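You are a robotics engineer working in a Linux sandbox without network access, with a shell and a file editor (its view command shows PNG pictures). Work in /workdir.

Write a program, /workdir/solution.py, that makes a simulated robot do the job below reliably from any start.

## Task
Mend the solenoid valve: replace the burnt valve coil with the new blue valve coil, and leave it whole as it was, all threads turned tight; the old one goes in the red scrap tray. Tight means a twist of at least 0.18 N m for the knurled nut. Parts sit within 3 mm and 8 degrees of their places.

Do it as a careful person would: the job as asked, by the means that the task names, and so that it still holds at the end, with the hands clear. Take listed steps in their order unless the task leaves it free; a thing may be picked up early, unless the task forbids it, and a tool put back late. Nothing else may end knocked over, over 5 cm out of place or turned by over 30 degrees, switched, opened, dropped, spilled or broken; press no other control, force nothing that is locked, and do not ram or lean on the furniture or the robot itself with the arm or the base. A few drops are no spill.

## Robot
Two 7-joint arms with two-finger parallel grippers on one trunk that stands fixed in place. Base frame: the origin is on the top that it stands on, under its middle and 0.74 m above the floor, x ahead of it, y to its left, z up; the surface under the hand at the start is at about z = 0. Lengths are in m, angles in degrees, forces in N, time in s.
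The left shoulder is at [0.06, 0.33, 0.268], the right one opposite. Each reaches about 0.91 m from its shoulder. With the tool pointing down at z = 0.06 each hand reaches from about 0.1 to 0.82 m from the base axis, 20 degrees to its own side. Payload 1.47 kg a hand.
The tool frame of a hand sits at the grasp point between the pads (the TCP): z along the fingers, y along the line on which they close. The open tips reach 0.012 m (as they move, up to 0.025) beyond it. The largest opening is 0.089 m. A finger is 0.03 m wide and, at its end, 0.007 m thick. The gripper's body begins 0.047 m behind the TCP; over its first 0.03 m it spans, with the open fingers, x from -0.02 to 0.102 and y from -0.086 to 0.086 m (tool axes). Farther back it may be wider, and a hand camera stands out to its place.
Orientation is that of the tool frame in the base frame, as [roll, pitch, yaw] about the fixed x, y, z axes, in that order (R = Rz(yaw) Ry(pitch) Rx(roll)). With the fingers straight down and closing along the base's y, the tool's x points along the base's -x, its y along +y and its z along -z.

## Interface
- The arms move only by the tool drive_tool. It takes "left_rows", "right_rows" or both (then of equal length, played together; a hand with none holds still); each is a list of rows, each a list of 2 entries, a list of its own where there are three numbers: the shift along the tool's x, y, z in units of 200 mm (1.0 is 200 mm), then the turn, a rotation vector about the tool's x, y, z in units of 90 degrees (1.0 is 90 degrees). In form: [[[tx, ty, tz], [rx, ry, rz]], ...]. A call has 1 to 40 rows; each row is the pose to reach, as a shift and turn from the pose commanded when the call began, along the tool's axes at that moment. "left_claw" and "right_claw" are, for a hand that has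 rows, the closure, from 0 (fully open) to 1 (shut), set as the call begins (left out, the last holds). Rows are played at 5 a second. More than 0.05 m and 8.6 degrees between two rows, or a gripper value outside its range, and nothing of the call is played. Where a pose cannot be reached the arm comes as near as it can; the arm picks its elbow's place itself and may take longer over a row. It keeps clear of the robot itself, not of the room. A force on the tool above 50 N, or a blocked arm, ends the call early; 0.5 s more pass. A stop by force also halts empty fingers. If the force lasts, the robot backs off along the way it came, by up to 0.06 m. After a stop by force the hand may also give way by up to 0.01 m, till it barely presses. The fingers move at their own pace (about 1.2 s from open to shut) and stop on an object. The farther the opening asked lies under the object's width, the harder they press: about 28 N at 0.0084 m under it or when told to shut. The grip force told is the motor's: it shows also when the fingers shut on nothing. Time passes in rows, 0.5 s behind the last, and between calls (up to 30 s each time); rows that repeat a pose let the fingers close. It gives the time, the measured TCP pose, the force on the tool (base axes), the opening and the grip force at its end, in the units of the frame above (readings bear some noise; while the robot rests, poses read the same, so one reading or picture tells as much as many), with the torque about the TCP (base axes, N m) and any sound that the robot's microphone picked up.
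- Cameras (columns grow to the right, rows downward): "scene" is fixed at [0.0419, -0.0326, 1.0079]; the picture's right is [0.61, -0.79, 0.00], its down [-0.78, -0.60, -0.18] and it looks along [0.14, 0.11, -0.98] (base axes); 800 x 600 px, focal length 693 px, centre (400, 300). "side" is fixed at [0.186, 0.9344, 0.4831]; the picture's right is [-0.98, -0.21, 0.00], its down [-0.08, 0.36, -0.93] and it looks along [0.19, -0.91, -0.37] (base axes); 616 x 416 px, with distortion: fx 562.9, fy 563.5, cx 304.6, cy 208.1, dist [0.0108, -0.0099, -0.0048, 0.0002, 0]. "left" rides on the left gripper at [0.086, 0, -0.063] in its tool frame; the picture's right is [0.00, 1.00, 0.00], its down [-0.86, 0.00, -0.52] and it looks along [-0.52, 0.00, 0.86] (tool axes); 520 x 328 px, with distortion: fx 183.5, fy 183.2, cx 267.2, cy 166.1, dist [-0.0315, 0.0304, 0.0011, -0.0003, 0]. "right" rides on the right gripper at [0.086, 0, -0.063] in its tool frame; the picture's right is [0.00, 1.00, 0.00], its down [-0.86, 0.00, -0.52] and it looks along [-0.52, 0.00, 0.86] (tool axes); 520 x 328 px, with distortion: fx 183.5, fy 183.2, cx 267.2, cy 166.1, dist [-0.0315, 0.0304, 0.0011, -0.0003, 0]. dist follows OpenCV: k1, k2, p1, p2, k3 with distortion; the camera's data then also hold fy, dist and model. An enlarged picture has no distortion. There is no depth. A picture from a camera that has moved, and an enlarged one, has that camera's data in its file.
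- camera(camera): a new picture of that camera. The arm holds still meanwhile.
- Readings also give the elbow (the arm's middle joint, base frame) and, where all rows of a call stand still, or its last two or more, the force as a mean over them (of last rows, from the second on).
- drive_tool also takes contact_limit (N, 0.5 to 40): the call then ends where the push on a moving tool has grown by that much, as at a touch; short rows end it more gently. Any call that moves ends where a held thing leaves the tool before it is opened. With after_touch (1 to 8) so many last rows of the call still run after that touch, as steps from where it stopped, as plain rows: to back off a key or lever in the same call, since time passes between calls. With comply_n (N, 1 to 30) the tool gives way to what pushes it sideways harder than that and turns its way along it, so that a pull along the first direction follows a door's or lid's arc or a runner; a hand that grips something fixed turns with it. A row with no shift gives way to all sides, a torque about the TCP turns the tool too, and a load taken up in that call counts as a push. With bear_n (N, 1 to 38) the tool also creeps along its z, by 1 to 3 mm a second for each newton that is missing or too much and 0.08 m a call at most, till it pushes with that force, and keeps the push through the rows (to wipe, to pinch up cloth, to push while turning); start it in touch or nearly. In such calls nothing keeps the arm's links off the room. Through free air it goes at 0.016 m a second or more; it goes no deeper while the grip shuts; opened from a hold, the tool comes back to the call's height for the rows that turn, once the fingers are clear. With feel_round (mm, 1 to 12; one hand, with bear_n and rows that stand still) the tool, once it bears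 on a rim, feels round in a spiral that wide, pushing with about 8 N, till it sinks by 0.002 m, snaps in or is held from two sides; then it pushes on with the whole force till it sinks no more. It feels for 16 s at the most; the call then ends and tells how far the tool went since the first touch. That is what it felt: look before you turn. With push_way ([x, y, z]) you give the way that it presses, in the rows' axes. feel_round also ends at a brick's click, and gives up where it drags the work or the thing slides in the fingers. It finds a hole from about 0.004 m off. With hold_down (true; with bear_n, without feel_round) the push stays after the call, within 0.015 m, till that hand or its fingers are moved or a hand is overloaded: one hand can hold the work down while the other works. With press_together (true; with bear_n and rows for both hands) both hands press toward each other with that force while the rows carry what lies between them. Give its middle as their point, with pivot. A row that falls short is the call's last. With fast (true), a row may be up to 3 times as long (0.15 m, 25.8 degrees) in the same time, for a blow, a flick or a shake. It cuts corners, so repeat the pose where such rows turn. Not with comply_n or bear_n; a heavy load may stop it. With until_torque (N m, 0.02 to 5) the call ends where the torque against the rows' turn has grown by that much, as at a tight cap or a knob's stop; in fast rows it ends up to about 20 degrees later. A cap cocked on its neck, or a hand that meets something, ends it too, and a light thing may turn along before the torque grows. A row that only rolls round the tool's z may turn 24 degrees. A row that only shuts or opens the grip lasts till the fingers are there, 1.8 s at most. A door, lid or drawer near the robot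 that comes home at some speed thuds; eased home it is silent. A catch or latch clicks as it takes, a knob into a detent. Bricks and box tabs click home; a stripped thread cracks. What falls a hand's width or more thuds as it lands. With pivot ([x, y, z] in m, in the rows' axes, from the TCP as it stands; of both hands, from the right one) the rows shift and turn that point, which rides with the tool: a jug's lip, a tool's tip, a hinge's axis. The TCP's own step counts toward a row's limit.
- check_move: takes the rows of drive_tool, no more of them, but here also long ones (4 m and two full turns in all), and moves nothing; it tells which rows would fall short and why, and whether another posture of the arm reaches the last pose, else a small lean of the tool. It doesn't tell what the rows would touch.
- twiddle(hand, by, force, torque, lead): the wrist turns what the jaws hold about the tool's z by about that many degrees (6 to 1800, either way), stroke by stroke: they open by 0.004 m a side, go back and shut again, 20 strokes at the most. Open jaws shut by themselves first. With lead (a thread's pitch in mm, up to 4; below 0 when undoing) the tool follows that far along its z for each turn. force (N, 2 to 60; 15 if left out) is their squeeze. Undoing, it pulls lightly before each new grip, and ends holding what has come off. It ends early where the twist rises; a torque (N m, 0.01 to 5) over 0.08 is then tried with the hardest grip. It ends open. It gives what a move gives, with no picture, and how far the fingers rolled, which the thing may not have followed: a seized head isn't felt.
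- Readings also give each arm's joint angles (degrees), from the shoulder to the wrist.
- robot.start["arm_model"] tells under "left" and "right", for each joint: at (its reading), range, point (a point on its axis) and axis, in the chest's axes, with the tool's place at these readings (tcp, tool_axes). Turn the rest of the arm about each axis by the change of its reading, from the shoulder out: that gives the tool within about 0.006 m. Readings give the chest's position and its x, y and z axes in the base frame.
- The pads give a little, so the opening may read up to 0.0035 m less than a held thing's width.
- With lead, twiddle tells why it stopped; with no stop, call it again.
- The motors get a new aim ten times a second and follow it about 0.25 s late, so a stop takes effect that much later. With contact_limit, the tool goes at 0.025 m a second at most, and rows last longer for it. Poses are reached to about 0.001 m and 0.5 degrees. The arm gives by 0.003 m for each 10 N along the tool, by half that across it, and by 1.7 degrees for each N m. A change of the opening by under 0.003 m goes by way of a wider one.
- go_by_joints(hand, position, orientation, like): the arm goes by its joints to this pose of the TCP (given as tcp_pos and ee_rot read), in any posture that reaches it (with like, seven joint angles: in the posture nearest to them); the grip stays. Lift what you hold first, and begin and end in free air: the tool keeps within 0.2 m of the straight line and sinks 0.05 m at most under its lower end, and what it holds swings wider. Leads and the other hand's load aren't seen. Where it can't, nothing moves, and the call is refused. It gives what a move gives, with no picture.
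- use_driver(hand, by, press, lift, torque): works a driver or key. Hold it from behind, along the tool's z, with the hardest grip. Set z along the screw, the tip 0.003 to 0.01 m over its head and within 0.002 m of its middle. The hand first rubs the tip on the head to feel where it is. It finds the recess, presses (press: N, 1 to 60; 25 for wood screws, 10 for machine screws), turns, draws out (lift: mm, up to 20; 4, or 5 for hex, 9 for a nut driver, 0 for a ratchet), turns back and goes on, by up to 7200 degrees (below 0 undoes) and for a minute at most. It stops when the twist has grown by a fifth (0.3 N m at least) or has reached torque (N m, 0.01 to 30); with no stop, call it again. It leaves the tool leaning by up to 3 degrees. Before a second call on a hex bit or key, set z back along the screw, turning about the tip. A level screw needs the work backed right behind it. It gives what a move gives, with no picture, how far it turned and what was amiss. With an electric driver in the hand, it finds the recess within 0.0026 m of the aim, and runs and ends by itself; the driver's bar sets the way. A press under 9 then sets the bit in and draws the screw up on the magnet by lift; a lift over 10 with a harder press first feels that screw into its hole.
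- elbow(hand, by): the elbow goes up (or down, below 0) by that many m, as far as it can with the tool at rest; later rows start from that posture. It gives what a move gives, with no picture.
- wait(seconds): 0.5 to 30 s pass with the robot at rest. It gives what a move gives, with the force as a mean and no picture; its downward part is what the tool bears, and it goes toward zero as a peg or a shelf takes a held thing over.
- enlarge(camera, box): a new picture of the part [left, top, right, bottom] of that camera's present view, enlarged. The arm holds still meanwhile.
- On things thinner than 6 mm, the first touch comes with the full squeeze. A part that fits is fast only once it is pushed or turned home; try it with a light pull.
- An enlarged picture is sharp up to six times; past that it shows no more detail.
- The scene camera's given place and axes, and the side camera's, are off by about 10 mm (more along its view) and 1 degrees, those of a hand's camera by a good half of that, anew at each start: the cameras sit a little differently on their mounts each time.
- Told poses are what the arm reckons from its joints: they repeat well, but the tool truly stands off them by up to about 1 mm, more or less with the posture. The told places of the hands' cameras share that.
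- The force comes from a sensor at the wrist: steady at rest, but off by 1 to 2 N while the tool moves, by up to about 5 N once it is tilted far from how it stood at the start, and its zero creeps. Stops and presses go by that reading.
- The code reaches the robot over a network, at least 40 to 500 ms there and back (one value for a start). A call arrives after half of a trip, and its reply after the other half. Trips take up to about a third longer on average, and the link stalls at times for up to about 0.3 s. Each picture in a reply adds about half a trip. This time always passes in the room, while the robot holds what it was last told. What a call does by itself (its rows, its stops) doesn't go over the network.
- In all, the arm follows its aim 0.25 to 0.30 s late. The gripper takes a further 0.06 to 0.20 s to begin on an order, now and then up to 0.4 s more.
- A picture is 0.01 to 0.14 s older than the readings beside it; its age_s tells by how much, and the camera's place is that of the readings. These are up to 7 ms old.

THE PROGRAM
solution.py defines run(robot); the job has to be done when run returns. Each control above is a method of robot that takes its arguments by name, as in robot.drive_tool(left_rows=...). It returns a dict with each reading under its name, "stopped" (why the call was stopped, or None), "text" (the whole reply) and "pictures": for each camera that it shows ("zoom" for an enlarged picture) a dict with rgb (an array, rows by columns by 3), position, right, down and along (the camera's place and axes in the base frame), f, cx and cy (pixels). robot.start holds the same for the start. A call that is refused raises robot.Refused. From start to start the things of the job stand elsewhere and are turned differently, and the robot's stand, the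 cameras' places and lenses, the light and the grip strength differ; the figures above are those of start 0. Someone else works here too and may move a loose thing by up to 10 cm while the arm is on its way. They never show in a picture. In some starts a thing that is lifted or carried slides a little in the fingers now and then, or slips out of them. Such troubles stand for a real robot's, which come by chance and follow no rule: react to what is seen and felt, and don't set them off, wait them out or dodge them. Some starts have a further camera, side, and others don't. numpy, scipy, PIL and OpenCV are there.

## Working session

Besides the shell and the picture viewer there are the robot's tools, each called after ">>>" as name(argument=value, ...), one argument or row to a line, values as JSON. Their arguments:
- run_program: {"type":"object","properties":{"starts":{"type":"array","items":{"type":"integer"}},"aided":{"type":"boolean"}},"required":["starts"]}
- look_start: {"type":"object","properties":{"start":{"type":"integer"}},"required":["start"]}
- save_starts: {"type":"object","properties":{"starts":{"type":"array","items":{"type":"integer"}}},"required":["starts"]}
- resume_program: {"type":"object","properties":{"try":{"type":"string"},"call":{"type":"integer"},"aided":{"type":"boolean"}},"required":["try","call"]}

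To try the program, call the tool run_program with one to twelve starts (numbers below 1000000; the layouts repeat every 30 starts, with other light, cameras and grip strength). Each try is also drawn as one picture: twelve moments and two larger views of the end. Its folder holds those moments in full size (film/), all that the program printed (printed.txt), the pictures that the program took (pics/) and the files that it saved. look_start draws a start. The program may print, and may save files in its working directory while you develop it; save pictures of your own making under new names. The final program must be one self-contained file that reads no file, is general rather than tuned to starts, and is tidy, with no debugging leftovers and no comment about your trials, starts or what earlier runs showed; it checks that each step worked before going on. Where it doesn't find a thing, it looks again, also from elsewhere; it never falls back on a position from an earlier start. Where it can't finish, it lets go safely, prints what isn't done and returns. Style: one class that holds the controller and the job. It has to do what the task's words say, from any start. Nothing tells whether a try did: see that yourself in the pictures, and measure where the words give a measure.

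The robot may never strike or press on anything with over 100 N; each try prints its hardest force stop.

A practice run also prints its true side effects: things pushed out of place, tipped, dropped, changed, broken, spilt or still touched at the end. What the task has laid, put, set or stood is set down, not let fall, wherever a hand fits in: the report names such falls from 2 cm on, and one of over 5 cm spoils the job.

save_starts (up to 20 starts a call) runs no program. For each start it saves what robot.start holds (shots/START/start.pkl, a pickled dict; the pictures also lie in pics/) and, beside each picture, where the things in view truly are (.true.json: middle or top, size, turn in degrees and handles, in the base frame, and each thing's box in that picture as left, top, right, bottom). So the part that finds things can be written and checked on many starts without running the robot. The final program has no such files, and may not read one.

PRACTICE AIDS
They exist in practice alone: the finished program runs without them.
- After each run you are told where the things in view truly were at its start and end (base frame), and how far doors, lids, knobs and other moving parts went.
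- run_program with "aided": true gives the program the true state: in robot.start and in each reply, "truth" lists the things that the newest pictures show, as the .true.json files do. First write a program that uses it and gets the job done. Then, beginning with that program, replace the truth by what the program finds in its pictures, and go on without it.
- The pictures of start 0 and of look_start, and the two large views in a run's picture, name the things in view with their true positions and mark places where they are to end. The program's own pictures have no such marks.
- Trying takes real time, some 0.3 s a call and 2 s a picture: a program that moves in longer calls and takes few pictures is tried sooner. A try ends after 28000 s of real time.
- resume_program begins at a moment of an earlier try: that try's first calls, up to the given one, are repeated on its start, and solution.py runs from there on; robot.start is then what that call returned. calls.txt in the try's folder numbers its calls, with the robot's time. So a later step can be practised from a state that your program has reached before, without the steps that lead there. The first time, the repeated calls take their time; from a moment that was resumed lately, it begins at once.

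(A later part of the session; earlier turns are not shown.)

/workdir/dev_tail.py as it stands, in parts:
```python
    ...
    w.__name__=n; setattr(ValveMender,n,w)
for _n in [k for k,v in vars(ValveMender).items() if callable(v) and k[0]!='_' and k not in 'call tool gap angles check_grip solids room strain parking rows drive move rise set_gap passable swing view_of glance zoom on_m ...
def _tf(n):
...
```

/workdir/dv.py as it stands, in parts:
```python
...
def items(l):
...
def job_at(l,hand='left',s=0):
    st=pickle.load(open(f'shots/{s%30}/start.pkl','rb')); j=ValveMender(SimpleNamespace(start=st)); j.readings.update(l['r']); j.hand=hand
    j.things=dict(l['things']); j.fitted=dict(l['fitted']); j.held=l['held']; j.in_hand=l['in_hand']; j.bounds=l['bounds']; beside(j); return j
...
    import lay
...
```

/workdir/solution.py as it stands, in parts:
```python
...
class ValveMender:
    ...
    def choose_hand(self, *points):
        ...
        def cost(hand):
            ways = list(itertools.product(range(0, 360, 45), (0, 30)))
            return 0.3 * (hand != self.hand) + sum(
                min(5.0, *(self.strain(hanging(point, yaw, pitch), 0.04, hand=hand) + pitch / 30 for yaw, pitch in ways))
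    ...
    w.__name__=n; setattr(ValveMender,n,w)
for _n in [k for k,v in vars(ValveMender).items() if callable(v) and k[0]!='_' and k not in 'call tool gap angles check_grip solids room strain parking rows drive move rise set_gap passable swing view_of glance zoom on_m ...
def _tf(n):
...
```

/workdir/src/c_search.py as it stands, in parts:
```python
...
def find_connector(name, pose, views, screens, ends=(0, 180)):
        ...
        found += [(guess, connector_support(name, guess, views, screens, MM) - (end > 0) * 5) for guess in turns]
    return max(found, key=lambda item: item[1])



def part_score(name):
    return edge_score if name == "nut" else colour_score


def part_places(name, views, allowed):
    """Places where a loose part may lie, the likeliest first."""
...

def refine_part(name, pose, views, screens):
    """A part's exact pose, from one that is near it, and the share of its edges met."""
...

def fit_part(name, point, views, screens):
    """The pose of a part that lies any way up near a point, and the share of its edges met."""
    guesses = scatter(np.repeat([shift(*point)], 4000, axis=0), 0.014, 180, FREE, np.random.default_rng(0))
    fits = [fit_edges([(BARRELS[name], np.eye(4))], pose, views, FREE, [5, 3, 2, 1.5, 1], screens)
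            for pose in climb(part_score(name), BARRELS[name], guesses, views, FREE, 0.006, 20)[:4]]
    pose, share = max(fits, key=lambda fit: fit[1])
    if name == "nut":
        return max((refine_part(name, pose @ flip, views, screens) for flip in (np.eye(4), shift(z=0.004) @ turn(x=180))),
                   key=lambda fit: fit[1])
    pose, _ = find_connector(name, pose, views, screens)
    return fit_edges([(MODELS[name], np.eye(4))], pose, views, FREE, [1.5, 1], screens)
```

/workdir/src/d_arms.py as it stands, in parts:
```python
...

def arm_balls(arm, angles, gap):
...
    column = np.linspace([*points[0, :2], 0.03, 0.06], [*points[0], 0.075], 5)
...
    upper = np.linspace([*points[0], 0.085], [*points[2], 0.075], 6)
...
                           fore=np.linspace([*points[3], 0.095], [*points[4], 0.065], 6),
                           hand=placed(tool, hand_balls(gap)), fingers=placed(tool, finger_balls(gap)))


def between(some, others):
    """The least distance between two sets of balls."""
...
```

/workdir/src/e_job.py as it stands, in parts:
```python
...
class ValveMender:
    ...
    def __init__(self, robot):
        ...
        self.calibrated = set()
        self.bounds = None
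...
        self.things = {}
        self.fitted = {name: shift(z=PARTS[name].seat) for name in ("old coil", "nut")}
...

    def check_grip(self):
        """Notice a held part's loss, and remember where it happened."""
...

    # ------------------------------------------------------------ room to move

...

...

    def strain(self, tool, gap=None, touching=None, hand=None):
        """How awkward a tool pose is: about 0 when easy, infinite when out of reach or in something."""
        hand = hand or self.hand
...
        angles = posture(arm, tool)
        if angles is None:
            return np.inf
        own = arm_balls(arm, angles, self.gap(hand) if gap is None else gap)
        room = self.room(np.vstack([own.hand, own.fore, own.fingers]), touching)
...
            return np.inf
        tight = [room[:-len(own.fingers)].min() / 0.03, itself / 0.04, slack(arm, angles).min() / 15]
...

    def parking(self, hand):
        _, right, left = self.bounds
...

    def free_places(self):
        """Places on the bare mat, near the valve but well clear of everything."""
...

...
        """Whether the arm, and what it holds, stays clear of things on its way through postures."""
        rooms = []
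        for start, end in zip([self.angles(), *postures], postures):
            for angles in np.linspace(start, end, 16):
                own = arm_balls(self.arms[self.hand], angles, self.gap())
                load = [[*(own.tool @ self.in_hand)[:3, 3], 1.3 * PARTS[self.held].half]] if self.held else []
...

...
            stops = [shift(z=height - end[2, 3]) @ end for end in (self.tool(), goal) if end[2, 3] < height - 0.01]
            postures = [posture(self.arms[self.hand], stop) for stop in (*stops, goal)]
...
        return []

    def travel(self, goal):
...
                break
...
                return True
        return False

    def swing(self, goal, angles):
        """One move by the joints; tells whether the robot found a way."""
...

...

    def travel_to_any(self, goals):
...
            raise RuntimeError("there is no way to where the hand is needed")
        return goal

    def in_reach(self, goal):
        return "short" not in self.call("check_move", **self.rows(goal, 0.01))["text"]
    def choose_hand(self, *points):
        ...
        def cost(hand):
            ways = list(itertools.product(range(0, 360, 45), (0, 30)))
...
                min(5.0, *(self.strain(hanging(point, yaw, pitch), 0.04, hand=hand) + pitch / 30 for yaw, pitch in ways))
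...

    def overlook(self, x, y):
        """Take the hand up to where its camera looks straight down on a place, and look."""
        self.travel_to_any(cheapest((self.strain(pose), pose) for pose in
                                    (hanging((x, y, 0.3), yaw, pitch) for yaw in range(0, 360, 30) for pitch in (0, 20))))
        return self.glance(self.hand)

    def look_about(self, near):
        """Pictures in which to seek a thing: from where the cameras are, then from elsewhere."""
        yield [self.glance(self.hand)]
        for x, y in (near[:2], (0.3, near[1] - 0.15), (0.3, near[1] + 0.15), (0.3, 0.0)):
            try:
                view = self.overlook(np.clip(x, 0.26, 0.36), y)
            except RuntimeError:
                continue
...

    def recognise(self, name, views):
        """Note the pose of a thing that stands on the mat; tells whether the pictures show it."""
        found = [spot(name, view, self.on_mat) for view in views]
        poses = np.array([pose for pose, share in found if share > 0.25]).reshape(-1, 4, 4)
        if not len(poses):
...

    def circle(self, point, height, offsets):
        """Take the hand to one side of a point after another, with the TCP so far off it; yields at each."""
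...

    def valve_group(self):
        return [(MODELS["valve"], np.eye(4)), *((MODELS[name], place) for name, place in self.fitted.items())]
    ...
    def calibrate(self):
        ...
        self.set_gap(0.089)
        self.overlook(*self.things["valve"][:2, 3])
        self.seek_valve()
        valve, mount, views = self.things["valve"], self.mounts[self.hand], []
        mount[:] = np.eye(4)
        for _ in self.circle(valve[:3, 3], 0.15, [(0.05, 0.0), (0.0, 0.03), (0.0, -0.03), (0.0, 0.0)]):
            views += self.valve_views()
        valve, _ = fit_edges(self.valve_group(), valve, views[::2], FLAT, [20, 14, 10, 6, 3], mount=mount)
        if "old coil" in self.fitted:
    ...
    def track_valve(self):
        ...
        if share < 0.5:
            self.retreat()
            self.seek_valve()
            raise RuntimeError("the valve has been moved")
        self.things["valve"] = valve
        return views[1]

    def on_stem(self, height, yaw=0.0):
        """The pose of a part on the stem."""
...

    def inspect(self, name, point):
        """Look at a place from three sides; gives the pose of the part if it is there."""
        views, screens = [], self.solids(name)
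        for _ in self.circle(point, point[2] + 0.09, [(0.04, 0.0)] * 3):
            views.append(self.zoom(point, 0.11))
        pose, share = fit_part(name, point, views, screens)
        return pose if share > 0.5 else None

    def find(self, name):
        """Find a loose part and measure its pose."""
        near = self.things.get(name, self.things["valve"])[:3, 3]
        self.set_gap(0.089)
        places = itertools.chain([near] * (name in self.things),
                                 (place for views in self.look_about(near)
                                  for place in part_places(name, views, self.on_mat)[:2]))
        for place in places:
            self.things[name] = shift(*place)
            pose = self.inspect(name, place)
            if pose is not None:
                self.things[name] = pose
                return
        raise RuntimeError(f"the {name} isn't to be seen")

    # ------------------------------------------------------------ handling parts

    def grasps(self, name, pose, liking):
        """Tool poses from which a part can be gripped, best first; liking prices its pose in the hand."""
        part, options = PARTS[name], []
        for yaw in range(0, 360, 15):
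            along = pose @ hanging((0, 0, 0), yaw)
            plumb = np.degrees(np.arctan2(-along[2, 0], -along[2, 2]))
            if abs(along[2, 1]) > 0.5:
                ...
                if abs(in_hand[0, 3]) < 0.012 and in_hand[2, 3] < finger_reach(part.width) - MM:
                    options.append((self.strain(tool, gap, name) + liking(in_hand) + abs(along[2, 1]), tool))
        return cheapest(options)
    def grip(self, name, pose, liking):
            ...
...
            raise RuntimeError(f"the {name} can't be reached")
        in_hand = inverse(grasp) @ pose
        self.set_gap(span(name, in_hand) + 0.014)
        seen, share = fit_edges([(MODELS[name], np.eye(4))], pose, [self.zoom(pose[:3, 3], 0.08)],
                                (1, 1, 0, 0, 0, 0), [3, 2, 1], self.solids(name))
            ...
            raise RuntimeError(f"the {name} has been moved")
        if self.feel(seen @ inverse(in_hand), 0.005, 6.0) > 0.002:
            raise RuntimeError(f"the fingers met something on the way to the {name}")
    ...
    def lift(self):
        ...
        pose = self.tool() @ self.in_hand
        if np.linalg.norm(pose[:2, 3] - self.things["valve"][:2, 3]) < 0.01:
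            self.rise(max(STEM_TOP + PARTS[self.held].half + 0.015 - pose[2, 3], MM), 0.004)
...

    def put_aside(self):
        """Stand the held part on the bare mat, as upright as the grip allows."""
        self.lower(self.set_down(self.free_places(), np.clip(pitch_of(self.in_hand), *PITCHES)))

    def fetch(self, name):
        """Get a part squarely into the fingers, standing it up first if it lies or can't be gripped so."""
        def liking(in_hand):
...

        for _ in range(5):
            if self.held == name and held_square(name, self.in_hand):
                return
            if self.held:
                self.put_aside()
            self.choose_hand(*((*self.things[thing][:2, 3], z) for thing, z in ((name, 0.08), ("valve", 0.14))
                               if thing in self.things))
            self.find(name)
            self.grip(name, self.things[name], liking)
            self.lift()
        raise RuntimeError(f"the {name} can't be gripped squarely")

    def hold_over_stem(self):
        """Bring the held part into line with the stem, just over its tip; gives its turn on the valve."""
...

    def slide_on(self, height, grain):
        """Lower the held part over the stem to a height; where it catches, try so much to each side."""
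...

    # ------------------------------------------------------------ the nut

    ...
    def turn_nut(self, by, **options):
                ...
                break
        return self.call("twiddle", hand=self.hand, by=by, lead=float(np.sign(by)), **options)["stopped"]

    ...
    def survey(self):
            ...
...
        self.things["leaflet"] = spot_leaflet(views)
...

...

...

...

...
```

```bash
cd /workdir && cp -r src src_bak1 && python3 - <<'E'
from ed import *
cut('d','def arm_balls','def between','''def arm_balls(arm, angles, gap):
    """An arm's tool pose, and balls round its parts: from the column to the elbow, forearm, hand and fingers."""
    tool, points, axes = forward(arm, angles)
    column = np.linspace([*points[0, :2], 0.03, 0.06], [*points[0], 0.075], 5)
    shoulder = [[*points[0] + side * axes[1], 0.06] for side in (-0.075, 0.075)]
    upper = np.linspace([*points[0], 0.085], [*points[2], 0.075], 6)
    return SimpleNamespace(tool=tool, upper=np.vstack([column, shoulder, upper]),
                           fore=np.linspace([*points[3], 0.095], [*points[4], 0.065], 6),
                           hand=placed(tool, hand_balls(gap)), fingers=placed(tool, finger_balls(gap)))


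''')
cut('e','    def strain(','    def free_places','''    def elbow_room(self, hand, own):
        """How far the balls of an arm's hand and forearm are from the rest of the robot."""
        return min(between(own.hand, own.upper) + 0.02,
                   between(np.vstack([own.hand, own.fingers, own.fore]), self.beside[hand]))

    def strain(self, tool, gap=None, touching=None, hand=None):
        """How awkward a tool pose is: about 0 when easy, infinite when out of reach or in something."""
        hand = hand or self.hand
        arm = self.arms[hand]
        angles = posture(arm, tool)
        if angles is None:
            return np.inf
        own = arm_balls(arm, angles, self.gap(hand) if gap is None else gap)
        room = self.room(np.vstack([own.hand, own.fore, own.fingers]), touching)
        itself = self.elbow_room(hand, own)
        if room.min() < 0 or itself < -0.015:
            return np.inf
        tight = [room[:-len(own.fingers)].min() / 0.03, itself / 0.04, slack(arm, angles).min() / 15]
        return np.maximum(1 - np.array(tight), 0) ** 2 @ [1, 2, 1] + 0.2 * (angles[6] / 180) ** 2

    def parking(self, hand):
        _, right, left = self.bounds
        return hanging((0.35, np.clip(0.45 * SIDES[hand], right + 0.17, left - 0.17), 0.36), 0)

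''')
cut('e','    def passable','    def swing','''    def passable(self, postures, margin):
        """Whether the arm, and what it holds, stays clear of things on its way through postures."""
        rooms = []
        for start, end in zip([self.angles(), *postures], postures):
            for angles in np.linspace(start, end, 16):
                own = arm_balls(self.arms[self.hand], angles, self.gap())
                load = [[*(own.tool @ self.in_hand)[:3, 3], 1.3 * PARTS[self.held].half]] if self.held else []
                rooms.append([*self.room(np.vstack([own.hand, own.fore, own.fingers, *load])),
                              self.elbow_room(self.hand, own)])
        return (np.min(rooms, axis=0) > np.minimum(margin, np.minimum(rooms[0], rooms[-1]) - 0.003)).all()

    def route(self, goal, heights):
        """The poses and postures along the lowest clear way to a pose; none if there is no such way."""
        for margin, height in itertools.product((0.015, 0.002), heights):
            stops = [shift(z=height - end[2, 3]) @ end for end in (self.tool(), goal) if end[2, 3] < height - 0.01]
            postures = [posture(self.arms[self.hand], stop) for stop in (*stops, goal)]
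            if all(angles is not None for angles in postures) and self.passable(postures, margin):
                return list(zip((*stops, goal), postures))
        return []

    def travel(self, goal):
        """Go by the joints to a pose, on a low way or else on a high one; tells whether there was one."""
        for heights in ((0.0, 0.1, 0.17, 0.25, 0.36), (0.25, 0.36)):
            legs = self.route(goal, heights)
            if not legs:
                break
            if all(self.swing(*leg) for leg in legs):
                return True
        return False

''')
cut('e','    def travel_to_any','    def in_reach','''    def try_any(self, goals):
        """Go to the first of some poses to which there is a way; gives that pose, or None."""
        return next((goal for goal in goals[:10] if self.travel(goal)), None)

    def travel_to_any(self, goals):
        goal = self.try_any(goals)
        if goal is None:
            self.balks[self.hand] += 1
            raise RuntimeError("there is no way to where the hand is needed")
        return goal

''')
sub('e','return 0.3 * (hand != self.hand) + sum(','return 0.3 * (hand != self.hand) + self.balks[hand] + sum(')
sub('e','''        self.bounds = None
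''','''        self.bounds = None
        self.beside = {}
        self.balks = dict.fromkeys(SIDES, 0)
''')
sub('e','''        self.things["leaflet"] = spot_leaflet(views)
''','''        for hand, other in itertools.permutations(SIDES):
            idle = arm_balls(self.arms[other], posture(self.arms[other], self.parking(other)), 0.089)
            self.beside[hand] = np.vstack([MAST, idle.upper, idle.fore, idle.hand])
        self.things["leaflet"] = spot_leaflet(views)
''')
sub('e','''            raise RuntimeError(f"the {name} can't be reached")''','''            self.balks[self.hand] += 1
            raise RuntimeError(f"the {name} can't be reached")''')
sub('e','''        """Try a step till it works; tells whether it did."""
''','''        """Try a step till it works; tells whether it did."""
        self.balks = dict.fromkeys(SIDES, 0)
''')
sub('e','tries=6','tries=8')
E
python3 - <<'E'
s=open('/workdir/dv.py').read()
s=s.replace("j.bounds=l['bounds']; return j","j.bounds=l['bounds']; beside(j); return j")
s+='''def beside(self):
    for hand, other in itertools.permutations(SIDES):
        idle = arm_balls(self.arms[other], posture(self.arms[other], self.parking(other)), 0.089)
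        self.beside[hand] = np.vstack([MAST, idle.upper, idle.fore, idle.hand])
def job_true(s):
    import lay
    T=lay.truth(s); st=pickle.load(open(f'shots/{s}/start.pkl','rb')); j=ValveMender(SimpleNamespace(start=st))
    for n,m in lay.NM.items():
        if m in T: t=T[m]; j.things[n]=shift(*t['centre'][:2],t['centre'][2]*(n=='new coil'))@turn(z=t['yaw'])
    j.bounds=(0.75,min(-0.44,j.things['valve'][1,3]-0.63),0.7); beside(j); return j
'''
open('/workdir/dv.py','w').write(s)
s=open('/workdir/dev_tail.py').read()
s=s.replace("fitting_cost'","fitting_cost elbow_room route try_any in_tray likely_places over_stem'"); open('/workdir/dev_tail.py','w').write(s)
E
cd /workdir; cat > t7.py <<'E'
from dv import *
for s in range(30):
    j=job_true(s); o=f'{s:2d}'
    for n,z in(('valve',0.14),('tray',0.07),('new coil',0.08)):
        if n not in j.things: continue
        p=j.things[n][:2,3]; o+=f' {n[0].upper()}({p[0]*100:.0f},{p[1]*100:.0f})'
        for h in SIDES:
            j.hand=h; c=sorted(j.strain(hanging((*p,z),y),0.04) for y in range(0,360,45))
            o+=' %.1f'%c[0]
            if n=='valve': o+='/%.1f'%min(j.stroke_strain(hanging((*p,0.15),y),1) for y in range(0,360,30))
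    print(o)
E
python3 t7.py
```

```text
 0 V(19,8) 0.0/0.1 0.0/0.1 T(24,-12) 0.0 0.0 N(31,31) 0.1 0.0
 1 V(15,3) 0.0/0.1 0.0/0.1 N(23,30) inf 0.9
 2 V(19,16) 0.2/0.2 0.2/0.7 T(18,-6) 0.0 0.3 N(22,33) inf 1.7
 3 V(39,17) 0.0/0.1 0.0/0.1 T(34,-5) 0.0 0.0 N(38,45) 0.0 inf
 4 V(21,4) 0.0/0.1 0.0/0.1 T(24,-14) 0.0 0.1 N(29,18) 0.0 0.0
 5 V(34,13) 0.0/0.1 0.0/0.1 T(28,-15) 0.0 0.0 N(22,4) 0.0 0.0
 6 V(34,19) 0.0/0.1 0.0/0.1 T(26,-5) 0.0 0.0 N(18,16) 0.6 0.3
 7 V(24,19) 0.1/0.1 0.0/0.2 T(26,-2) 0.0 0.0 N(36,44) 0.0 inf
 8 V(31,-5) 0.0/0.1 0.0/0.1 T(31,-23) 0.0 0.0 N(24,28) inf 0.1
 9 V(24,20) 0.1/0.1 0.0/0.2 T(22,-5) 0.0 0.3 N(21,40) inf inf
10 V(18,10) 0.0/0.1 0.0/0.1 T(27,-11) 0.0 0.0 N(34,13) 0.0 0.0
11 V(16,4) 0.0/0.1 0.0/0.1 T(28,-19) 0.0 0.1 N(23,22) 0.8 0.1
12 V(19,8) 0.0/0.1 0.0/0.1 T(24,-11) 0.0 0.0 N(22,26) inf 1.0
13 V(37,4) 0.0/0.1 0.0/0.1 T(28,-20) 0.0 0.1 N(20,13) 0.2 0.0
14 V(32,3) 0.0/0.1 0.0/0.1 T(25,-22) 0.0 0.6 N(31,25) 0.1 0.0
15 V(27,13) 0.0/0.1 0.0/0.1 T(28,-13) 0.0 0.0 N(23,0) 0.0 0.0
16 V(26,20) 0.0/0.1 0.0/0.1 T(23,-4) 0.0 0.1 N(23,48) 0.4 inf
17 V(27,7) 0.0/0.1 0.0/0.1 T(30,-17) 0.0 0.0 N(21,22) inf 1.2
18 V(23,13) 0.0/0.1 0.0/0.1 T(26,-11) 0.0 0.0 N(11,22) inf inf
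19 V(28,16) 0.0/0.1 0.0/0.1 T(26,-2) 0.0 0.0 N(37,37) 0.0 inf
20 V(29,-2) 0.0/0.1 0.0/0.1 T(34,-23) 0.0 0.0 N(26,22) 0.4 0.0
21 V(36,17) 0.0/0.1 0.0/0.1 T(37,-5) 0.0 0.0 N(40,33) 0.0 inf
22 V(18,16) 0.2/0.2 0.3/1.1 T(28,-11) 0.0 0.0 N(34,35) 0.0 inf
23 V(35,14) 0.0/0.1 0.0/0.1 T(28,-9) 0.0 0.0 N(24,4) 0.0 0.0
24 V(29,5) 0.0/0.1 0.0/0.1 T(25,-15) 0.0 0.1 N(27,20) 0.1 0.0
25 V(35,9) 0.0/0.1 0.0/0.1 T(22,-8) 0.0 0.0 N(23,14) 0.1 0.0
26 V(17,-20) 2.6/inf 0.5/0.5 T(36,-40) inf 0.0 N(31,13) 0.0 0.0
27 V(32,7) 0.0/0.1 0.0/0.1 T(28,-12) 0.0 0.0 N(20,12) 0.1 0.0
28 V(24,6) 0.0/0.1 0.0/0.1 T(37,-18) 0.0 0.0 N(30,24) 0.1 0.0
29 V(26,14) 0.0/0.1 0.0/0.1 T(34,-12) 0.0 0.0 N(30,27) 0.2 0.0
```

```bash
cd /workdir && cat > t8.py <<'E'
from dv import *
j=job_true(4); j.hand='left'; A=j.arms['left']; print(A.points.round(3).tolist())
for z in(0.033,0.08,0.12):
  for r in(0.15,0.17,0.19,0.21,0.23):
    for p in(0,-20,-40):
      T=hanging((0.06+r,0.33,z),0,p); q=posture(A,T)
      if q is None: print(z,r,p,None,end=' | '); continue
      own=arm_balls(A,q,0.04); print(z,r,p,q[[1,3,5]].round(),'%.0f'%(between(own.hand,own.upper)*1000),end=' | ')
    print()
print(apply(hanging((0,0,0),0,20),np.array([[0,0,-.25],[.086,0,-.063]])))
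E
python3 t8.py
```

```text
[[0.06, 0.33, 0.268], [0.06, 0.33, 0.268], [0.032, 0.524, 0.486], [0.074, 0.503, 0.51], [0.346, 0.285, 0.555], [0.346, 0.285, 0.555], [0.4, 0.231, 0.458]]
0.033 0.15 0 None | 0.033 0.15 -20 [-23. 175.  47.] 72 | 0.033 0.15 -40 [  0. 158.  62.] 105 | 
0.033 0.17 0 None | 0.033 0.17 -20 [-18. 171.  46.] 92 | 0.033 0.17 -40 [  3. 155.  62.] 125 | 
0.033 0.19 0 None | 0.033 0.19 -20 [-13. 167.  46.] 112 | 0.033 0.19 -40 [  6. 151.  63.] 145 | 
0.033 0.21 0 None | 0.033 0.21 -20 [ -9. 164.  46.] 132 | 0.033 0.21 -40 [  9. 146.  65.] 165 | 
0.033 0.23 0 [-21. 177.  24.] 83 | 0.033 0.23 -20 [ -6. 160.  46.] 152 | 0.033 0.23 -40 [ 12. 142.  66.] 185 | 
0.08 0.15 0 None | 0.08 0.15 -20 [-35. 173.  63.] 69 | 0.08 0.15 -40 [-10. 158.  72.] 102 | 
0.08 0.17 0 None | 0.08 0.17 -20 [-29. 169.  60.] 89 | 0.08 0.17 -40 [ -6. 154.  72.] 121 | 
0.08 0.19 0 None | 0.08 0.19 -20 [-24. 165.  59.] 108 | 0.08 0.19 -40 [ -3. 150.  73.] 141 | 
0.08 0.21 0 [-43. 179.  44.] 68 | 0.08 0.21 -20 [-19. 162.  58.] 127 | 0.08 0.21 -40 [  1. 146.  74.] 161 | 
0.08 0.23 0 [-35. 175.  40.] 88 | 0.08 0.23 -20 [-15. 158.  57.] 146 | 0.08 0.23 -40 [  4. 142.  74.] 181 | 
0.12 0.15 0 None | 0.12 0.15 -20 [-42. 169.  73.] 59 | 0.12 0.15 -40 [-17. 155.  81.] 97 | 
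0.12 0.17 0 None | 0.12 0.17 -20 [-36. 166.  70.] 79 | 0.12 0.17 -40 [-13. 152.  81.] 117 | 
0.12 0.19 0 [-59. 178.  61.] 51 | 0.12 0.19 -20 [-31. 162.  69.] 98 | 0.12 0.19 -40 [ -9. 148.  81.] 136 | 
0.12 0.21 0 [-51. 175.  56.] 70 | 0.12 0.21 -20 [-26. 159.  67.] 118 | 0.12 0.21 -40 [ -5. 144.  81.] 156 | 
0.12 0.23 0 [-43. 172.  52.] 91 | 0.12 0.23 -20 [-21. 155.  66.] 138 | 0.12 0.23 -40 [ -1. 140.  82.] 175 | 
[[-0.09  0.    0.23]
 [ 0.06  0.    0.09]]
```

```bash
cd /workdir && python3 - <<'E'
from ed import *
# ---- search
cut('c','def part_places','def refine_part','''def uncovered(view, screens):
    """1 where none of some (solids, pose) pairs shows in a picture, else 0."""
    free = np.ones(view.image.shape[:2], np.uint8)
    for solids, pose in [*screens, *view.screens]:
        for solid in solids:
            corners = project(view, apply(pose, np.vstack([solid.foot, solid.top])))
            cv2.fillConvexPoly(free, cv2.convexHull(corners.astype(np.int32)), 0)
    return cv2.erode(free, None, iterations=2)


def part_places(name, views, allowed, near, screens=()):
    """Places where a loose part may lie, the likeliest first."""
    colour, height = LOOKS[name]
    found = []
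    for view in views:
        coloured = ndimage.binary_opening(mask(view, colour) * uncovered(view, screens))
        places = blobs(view, coloured, height, 5e-5, 4e-3)
        found += list(places[allowed(view, places)])
    votes = [sum(np.exp(-np.linalg.norm(place - other) / 0.03) for other in found) - 3 * np.linalg.norm(place - near)
             for place in found]
    ranked = []
    for index in np.argsort(votes)[::-1]:
        if all(np.linalg.norm(found[index] - other) > 0.04 for other in ranked):
            ranked.append(found[index])
    return ranked


''')
sub('c','''    return max(found, key=lambda item: item[1])



def part_score(name):
    return edge_score if name == "nut" else colour_score
''','''    return max(found, key=lambda item: item[1])
''')
cut('c','def fit_part',None,'''def fit_part(name, point, views, screens):
    """The pose of a part that lies any way up near a point, and the share of its edges met."""
    guesses = scatter(np.repeat([shift(*point)], 4000, axis=0), 0.014, 180, FREE, np.random.default_rng(0))
    poses = climb(edge_score if name == "nut" else colour_score, BARRELS[name], guesses, views, FREE, 0.006, 20)
    fits = [fit_edges([(BARRELS[name], np.eye(4))], pose, views, ROUND, [5, 3, 2, 1.5, 1], screens)
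            for pose in poses[:4]]
    pose, _ = max(fits, key=lambda fit: fit[1] * (apart(fit[0], shift(*point)) < 0.045))
    if name == "nut":
        ways = [pose, pose @ shift(z=0.004) @ turn(x=180)]
    else:
        ways = [find_connector(name, pose, views, screens)[0]]
    pose, share = max((refine_part(name, way, views, screens) for way in ways), key=lambda fit: fit[1])
    return pose, share * (apart(pose, shift(*point)) < 0.045)
''')
# ---- job
cut('e','    def check_grip','    # ------------------------------------------------------------ room','''    def over_stem(self, pose):
        return np.linalg.norm(pose[:2, 3] - self.things["valve"][:2, 3]) < 0.008

    def check_grip(self):
        """Notice a held part's loss, and remember where it will have fallen."""
        if self.held and self.gap() < PARTS[self.held].width - 0.004:
            name, self.held = self.held, None
            pose = self.tool() @ self.in_hand
            self.things[name] = shift(*pose[:2, 3], PARTS[name].seat if self.over_stem(pose) else PARTS[name].half)
            raise RuntimeError(f"the {name} isn't in the fingers")

''')
cut('e','    def overlook','    def recognise','''    def overlook(self, x, y):
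        """Take the hand up to where its camera looks down on a place; tells whether it got there."""
        poses = [hanging((x, y, 0.3), yaw, pitch) for yaw in range(0, 360, 30) for pitch in (0, 20)]
        return self.try_any(cheapest((self.strain(pose), pose) for pose in poses)) is not None

    def look_about(self, near):
        """Pictures in which to seek a thing: from where the hand is, then from elsewhere with all cameras."""
        yield [self.glance(self.hand)]
        for x, y in (near[:2], (0.3, near[1] - 0.15), (0.3, near[1] + 0.15), (0.3, 0.0)):
            if self.overlook(np.clip(x, 0.26, 0.36), y):
                yield [self.glance(camera) for camera in self.gains]

''')
sub('e','if share > 0.25]','if share > 0.3]')
cut('e','    def circle','    def valve_group','''    def circle(self, point, offsets):
        """Take the hand to one side of a point after another, so far off it along the tool's axes; yields at each."""
        used = []
        for offset in offsets:
            options = []
            for yaw, pitch, (aside, back) in itertools.product(range(0, 360, 20), (0, -20, 25),
                                                               [(0.0, 0.0), (0.0, 0.05), (0.05, 0.05)]):
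                pose = hanging(point, yaw, pitch) @ shift(*offset) @ shift(aside, 0, -back)
                crowding = sum(3 * np.exp(-(wrap(yaw - other) / 70) ** 2) for other in used)
                options.append((self.strain(pose) + crowding + 8 * back + abs(pitch) / 40, pose))
            if self.try_any(cheapest(options)) is None:
                return
            used.append(heading(self.tool()[:3, 0]))
            yield

''')
sub('e','''        self.overlook(*self.things["valve"][:2, 3])
        self.seek_valve()''','''        self.overlook(*self.things["valve"][:2, 3])
        self.seek_valve()''')
sub('e','''        for _ in self.circle(valve[:3, 3], 0.15, [(0.05, 0.0), (0.0, 0.03), (0.0, -0.03), (0.0, 0.0)]):
            views += self.valve_views()
''','''        offsets = [(0.05, 0.0, -0.08), (0.0, 0.03, -0.08), (0.0, -0.03, -0.08), (0.0, 0.0, -0.08)]
        for _ in self.circle(apply(valve, 0.07 * UP), offsets):
            views += self.valve_views()
        if not views:
            self.balk("there is no way to the valve")
''')
sub('e','''            self.balks[self.hand] += 1
            raise RuntimeError("there is no way to where the hand is needed")
        return goal
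''','''            self.balk("there is no way to where the hand is needed")
        return goal

    def balk(self, why):
        """Give a step up, and think less of the working hand for it."""
        self.balks[self.hand] += 1
        raise RuntimeError(why)
''')
sub('e','''            self.balks[self.hand] += 1
            raise RuntimeError(f"the {name} can't be reached")''','''            self.balk(f"the {name} can't be reached")''')
cut('e','    def inspect','    # ------------------------------------------------------------ handling','''    def inspect(self, name, point):
        """Look at a place from three sides; gives the pose of the part if it is there."""
        views = [self.zoom(point, 0.11) for _ in self.circle(point, [(0.04, 0.0, -0.09)] * 3)]
        pose, share = fit_part(name, point, views, self.solids(name)) if views else (None, 0.0)
        return pose if share > 0.65 else None

    def likely_places(self, name, near):
        """Where to look for a part: where it was, where its colour shows, and on the valve's plate."""
        if name in self.things:
            yield near
        grey = self.solids(name, "tray", "board") if name == "nut" else []
        for views in self.look_about(near):
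            yield from part_places(name, views, self.on_mat, near, grey)[:3]
        for x, y in itertools.product((-0.05, 0.0, 0.05), (-0.035, 0.035)):
            yield apply(self.things["valve"], np.array([x, y, 0.025]))

    def find(self, name):
        """Find a loose part and measure its pose."""
        self.set_gap(0.089)
        last, tried = self.things.get(name, self.things["valve"]), []
        for place in self.likely_places(name, last[:3, 3]):
            if all(np.linalg.norm(place - other) > 0.015 for other in tried):
                tried.append(place)
                self.things[name] = shift(*place)
                pose = self.inspect(name, place)
                self.things[name] = last if pose is None else pose
                if pose is not None:
                    return pose
        self.balk(f"the {name} isn't to be seen")

''')
sub('e','''                    options.append((self.strain(tool, gap, name) + liking(in_hand) + abs(along[2, 1]), tool))''',
'''                    strain = max(self.strain(at, gap, name) for at in (tool, shift(z=0.05) @ tool))
                    options.append((strain + liking(in_hand) + abs(along[2, 1]) + abs(pitch) / 100, tool))''')
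sub('e','''        if np.linalg.norm(pose[:2, 3] - self.things["valve"][:2, 3]) < 0.01:''','''        if self.over_stem(pose):''')
cut('e','''        for _ in range(5):
            if self.held == name and''','    def hold_over_stem','''        for _ in range(5):
            self.put_aside()
            self.choose_hand(*((*self.things[thing][:2, 3], z) for thing, z in ((name, 0.08), ("valve", 0.14))
                               if thing in self.things))
            self.grip(name, self.find(name), liking)
            self.lift()
            if held_square(name, self.in_hand):
                return
        raise RuntimeError(f"the {name} can't be gripped squarely")

''')
cut('e','    def put_aside','    def fetch','''    def put_aside(self):
        """Stand the held part, if there is one, on the bare mat, as upright as the grip allows."""
        if self.held:
            self.lower(self.set_down(self.free_places(), np.clip(pitch_of(self.in_hand), *PITCHES)))

''')
cut('e','    def slide_on','    # ------------------------------------------------------------ the nut','''    def slide_on(self, height):
        """Lower the held part over the stem to a height; where it catches, measure anew and try a little aside."""
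        yaw = self.hold_over_stem()
        for radius, angle in [(0, 0), (0, 0), *itertools.product((0.7, 1.4), range(0, 360, 90))]:
            aside = shift(*turn(z=angle)[:3, 0] * radius * MM)
            goal = aside @ self.on_stem(height - 0.004, yaw) @ inverse(self.in_hand)
            self.move(shift(z=self.tool()[2, 3] - goal[2, 3]) @ goal)
            left = self.feel(goal, 0.0015)
            if 0.0022 < left < 0.0058:
                return yaw
            self.rise(0.003)
            self.track_held()
            self.track_valve()
        raise RuntimeError(f"the {self.held} doesn't go down the stem")

''')
sub('e','self.slide_on(PARTS[name].seat, 0.0006)','self.slide_on(PARTS[name].seat)')
sub('e','self.slide_on(PARTS["nut"].seat + 0.006, 0.0008)','self.slide_on(PARTS["nut"].seat + 0.006)')
sub('e','''        for place in part_places("new coil", views, self.on_mat)[:1]:
            self.things["new coil"] = shift(*place)
        for name in ("valve", "tray"):
            if not self.recognise(name, views):
                self.seek(name)
''','''        for name in ("valve", "tray"):
            if not self.recognise(name, views):
                self.seek(name)
        near = self.things.get("board", self.things["valve"])[:3, 3]
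        for place in part_places("new coil", views, self.on_mat, near)[:1]:
            self.things["new coil"] = shift(*place)
''')
sub('e','''        if self.held:
            self.put_aside()

    def scrap''','''        self.put_aside()

    def scrap''')
cut('e','    def scrap_old_coil','    def fit_new_coil','''    def in_tray(self, pose):
        place = inverse(self.things["tray"]) @ pose
        return np.abs(place[:2, 3]).max() < 0.05 and place[2, 3] < 0.035

    def scrap_old_coil(self):
        name = "old coil"
        self.put_aside()
        start = self.things.get(name, self.things["valve"])
        self.choose_hand((*start[:2, 3], 0.14), (*self.things["tray"][:2, 3], 0.07))
        if name in self.fitted:
            self.set_gap(0.089)
            for _ in self.circle(apply(start, 0.07 * UP), [(0.0, 0.0, -0.07)]):
                self.track_valve()
            pose = self.on_stem(PARTS[name].seat)
        else:
            pose = self.find(name)
        if not self.in_tray(pose):
            self.grip(name, pose, lambda in_hand: 200 * span(name, in_hand) + 0.5 * abs(in_hand[1, 1]))
            self.lift()
            self.lower(self.hold_over_tray())
            pose = self.recheck(name, self.things[name])
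        if not self.in_tray(pose):
            raise RuntimeError("the old coil isn't in the tray")

    def hold_over_tray(self):
        """Bring the held part over the tray's middle; gives the tool's pose for setting it down."""
        pitch = np.degrees(np.arcsin(self.tool()[2, 0]))
        for _ in range(4):
            tray = self.things["tray"]
            rest = self.set_down([apply(tray, 0.004 * UP)], pitch)
            seen, share = fit_edges([(MODELS["tray"], np.eye(4))], tray, [self.glance(self.hand)], FLAT,
                                    [20, 14, 8, 4, 3], self.load())
            if share < 0.4:
                self.seek("tray")
                continue
            self.things["tray"] = seen
            if apart(tray, seen) < 0.008:
                return rest
        raise RuntimeError("the tray isn't under the hand")

''')
cut('e','''        seen, share = fit_edges([(MODELS[name], np.eye(4))], pose, [self.zoom(pose[:3, 3], 0.08)],''','''        if self.feel(seen @''','''        seen = self.recheck(name, pose)
''')
sub('e','''    def inspect(self''','''    def recheck(self, name, pose):
        """A look from close by at a part that should be at a pose; gives the pose corrected."""
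        seen, share = fit_edges([(MODELS[name], np.eye(4))], pose, [self.zoom(pose[:3, 3], 0.08)],
                                (1, 1, 0, 0, 0, 0), [5, 3, 2, 1], self.solids(name))
        if share < 0.45:
            raise RuntimeError(f"the {name} has moved")
        return seen

    def inspect(self''')
sub('e','''        return self.call("twiddle", hand=self.hand, by=by, lead=float(np.sign(by)), **options)["stopped"]''','''        return self.call("twiddle", hand=self.hand, by=by, lead=float(np.sign(by)), **options)["stopped"] or ""''')
sub('e','''if not any(self.turn_nut(-720) and self.gap() < PARTS["nut"].width + 0.002 for _ in range(7)):''','''if not any("come off" in self.turn_nut(-720) for _ in range(7)):''')
sub('e','''if not any(self.turn_nut(720, torque=TIGHT) for _ in range(5)):''','''if not any("torque asked" in self.turn_nut(720, torque=TIGHT) for _ in range(5)):''')
sub('e','''        self.rise(0.03)
        self.check_coil()
''','''        self.retreat()
        if abs(self.check_coil()) > 5:
            self.turn_nut(-180)
            self.retreat()
            self.align_coil()
            raise RuntimeError("the coil has turned with the nut")
''')
sub('e','''        if self.held:
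            self.attempt(self.put_aside, 2)
''','''        self.attempt(self.put_aside, 2)
''')
E
cat > t9.py <<'E'
from dv import *
import sys
NM={'new coil':'blue valve coil','old coil':'burnt valve coil','nut':'knurled nut'}
import re
for r in sys.argv[1:]:
    L=load2(r); txt=open(f'runs/{r}/out.txt').read()
    for m in re.finditer(r'\n *inspect ([a-z ]+) \[(.*?)\].*?pic (\d+)',txt,re.S):
        name=m[1]; p=np.array(m[2].split(),float)/1000; i=int(m[3]); I=L[i:i+3]
        if len(I)<3 or not all(l['tag'].endswith('inspect') for l in I): continue
        j=job_at(I[0]); P,q=fit_part(name,p,[l['v'] for l in I],j.solids(name)); t=I[2]['T'][NM[name]]
        print(r[-2:],i,name,'%.2f'%q,pr(P),'| true',(np.array(t['centre'])*1000).round(),t['yaw'],t.get('tilt'),'off %.0f'%(np.linalg.norm(p-t['centre'])*1000))
E
python3 t9.py 011_start30 011_start39 > /tmp/a.txt & python3 t9.py 011_start31 011_start58 010_start27 > /tmp/b.txt; wait; cat /tmp/a.txt /tmp/b.txt | tr -s ' '
```

```text
30 34 new coil 0.90 [309.46 312.39 20.18] yaw 43.5 lean 89.9 | true [311. 310. 18.] 108.0 90 off 9
30 38 new coil 0.95 [340.07 175.9 19.45] yaw 138.1 lean 0.1 | true [343. 180. 19.] 138.0 0 off 5
30 42 new coil 0.00 [384.81 133.51 69.66] yaw 91.2 lean 38.7 | true [392. 76. 19.] -92.0 180 off 112
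30 46 new coil 0.96 [387.71 75.11 20.25] yaw -111.7 lean 179.9 | true [392. 76. 19.] -92.0 180 off 35
30 50 new coil 0.84 [330.89 182.37 20.46] yaw 62.9 lean 89.8 | true [335. 183. 18.] -5.0 90 off 13
30 54 new coil 0.95 [343.22 175.82 19.51] yaw 35.9 lean 0.2 | true [346. 174. 19.] 36.0 0 off 8
30 77 nut 0.98 [319.96 76.13 8.18] yaw 5.7 lean 0.7 | true [321. 77. 8.] -110.0 0 off 1
30 81 nut 0.00 [320.27 47.17 93.71] yaw 66.7 lean 124.0 | true [259. 25. 8.] -108.0 0 off 80
30 85 nut 0.51 [318.85 36.35 126.92] yaw 175.8 lean 46.0 | true [259. 25. 8.] -108.0 0 off 107
30 89 nut 0.00 [297.32 75.07 183.74] yaw 132.8 lean 95.6 | true [259. 25. 8.] -108.0 0 off 146
30 93 nut 0.41 [251.67 -2.1 181.55] yaw 62.4 lean 96.4 | true [259. 25. 8.] -108.0 0 off 181
30 97 nut 0.00 [649.68 593.73 51.54] yaw 5.7 lean 47.2 | true [259. 25. 8.] -108.0 0 off 604
39 33 old coil 0.39 [244.47 194. 48.49] yaw -12.0 lean 87.8 | true [240. 198. 69.] -110.0 0 off 50
39 36 old coil 0.74 [244.12 196.97 69.45] yaw -109.5 lean 0.3 | true [240. 198. 69.] -110.0 0 off 25
39 41 new coil 0.40 [212.38 410.42 8.07] yaw 20.4 lean 88.7 | true [209. 403. 29.] -175.0 0 off 12
39 45 new coil 0.96 [380.47 -42.89 19.98] yaw -173.4 lean 0.3 | true [380. -40. 19.] -173.0 0 off 6
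39 128 nut 0.99 [340.64 116.98 7.96] yaw 3.2 lean 0.7 | true [340. 117. 8.] 174.0 0 off 6
39 132 nut 0.00 [377.1 196.72 39.8 ] yaw 27.9 lean 38.7 | true [312. 53. 8.] 172.0 0 off 71
39 136 nut 0.00 [411.62 204.46 10.96] yaw -102.1 lean 49.2 | true [312. 53. 8.] 172.0 0 off 160
39 140 nut 0.98 [312.74 53.26 8.04] yaw 11.2 lean 0.4 | true [312. 53. 8.] 172.0 0 off 7
31 45 new coil 0.96 [230.9 295.56 20.04] yaw -84.5 lean 0.2 | true [227. 295. 19.] -84.0 0 off 2
31 49 new coil 0.00 [283.28 311.53 92.33] yaw 87.3 lean 35.3 | true [309. 330. 19.] -83.0 0 off 86
31 53 new coil 0.96 [312.34 330.87 19.96] yaw -82.7 lean 0.2 | true [309. 330. 19.] -83.0 0 off 35
31 56 new coil 0.96 [312.73 330.42 20.27] yaw -83.0 lean 0.1 | true [309. 330. 19.] -83.0 0 off 4
31 93 nut 0.98 [280.44 32.41 8.2 ] yaw -24.2 lean 0.8 | true [280. 32. 8.] -110.0 0 off 1
58 35 new coil 0.93 [299.04 238.95 27.49] yaw -60.3 lean 58.4 | true [297. 239. 24.] -64.0 58 off 13
58 154 nut 0.97 [360.1 80.82 7.39] yaw -52.5 lean 0.3 | true [360. 81. 8.] -87.0 0 off 0
27 77 new coil 0.93 [195.72 114.91 19.33] yaw -170.1 lean 0.1 | true [196. 119. 19.] -170.0 0 off 17
27 89 nut 0.98 [419.16 332.53 7.6 ] yaw 21.2 lean 0.5 | true [420. 333. 8.] -11.0 0 off 1
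27 93 nut 0.00 [400.56 334.29 83.21] yaw 139.6 lean 120.9 | true [430. 417. 8.] -28.0 0 off 85
27 97 nut 0.97 [429.01 416.88 7.67] yaw 25.1 lean 0.3 | true [430. 417. 8.] -28.0 0 off 7
```

```bash
cd /workdir && python3 vw.py 3 520 0 011_start39:41,42,43,36,37,38;  ./lg.sh 011_start39 | grep -v "REFUSED" | sed -n '/^fit_new_coil/,/^lift/p' | cut -c1-130 | head -24
```

```text
fit_new_coil
fetch new coil
choose_hand (0.2099,0.395,0.08) (0.2444,0.1962,0.14)
= choose_hand None right
find new coil
> r {c0.0} t384 <236.0 -47.4 98.2 y60.2 l10.0v> g88.9
inspect new coil [209.9 395.   20. ]
> go_by r  t388 <216.9 355.9 109.5 y-79.9 l0.3v> g88.9 q [78, 59, -2, 47, 1, 74, 157]
> go_by r  t396 <190.4 360.6 110.0 y-120.0 l0.2v> g88.9 q [77, 58, 5, 48, -5, 74, -159] #41
> go_by r  t404 <216.7 355.4 110.0 y-80.3 l0.1v> g88.9 q [78, 58, -3, 48, 2, 74, 157]
~ fit_part new coil (<209.9 400.1 30.2 y156.4 l0.6>,0.9781) TRUE [209, 403, 29] y-175 t0 #43
= inspect <209.9 400.1 30.2 y156.4 l0.6> 
grip new coil <209.9 400.1 30.2 y156.4 l0.6> .
= grasps (<210.4 395.7 42.4 y96.4 l20.0v>,<212.9 392.3 40.2 y111.5 l40.0v>,<211.5 395.9 42.4 y111.4 l20.0v>,..39) 
> go_by r  t408 <216.7 355.8 170.6 y-80.3 l0.0v> g88.9 q [78, 60, -3, 35, 2, 85, 157]
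> go_by r  t414 <224.6 362.5 78.4 y111.3 l40.1v> g88.9 q [73, 43, 1, 91, 62, 26, -90]
> r {c0.3} t416 <224.5 362.6 78.3 y111.3 l40.1v> g61.9
~ fe new coil (<209.2 398.8 30.2 y156.4 l0.6>,0.5) TRUE [209, 403, 29] y-175 t0 #44
> r {6.0} t419 <211.6 391.0 40.5 y111.3 l40.1v> g61.9
> r {c1.0} t420 <212.3 390.9 40.3 y111.8 l40.1v> g40.0
= grip None in_hand <-0.4 0.5 13.1 y-45.2 l39.5v> pitch 39.5
lift
fit_new_coil
fetch new coil
```

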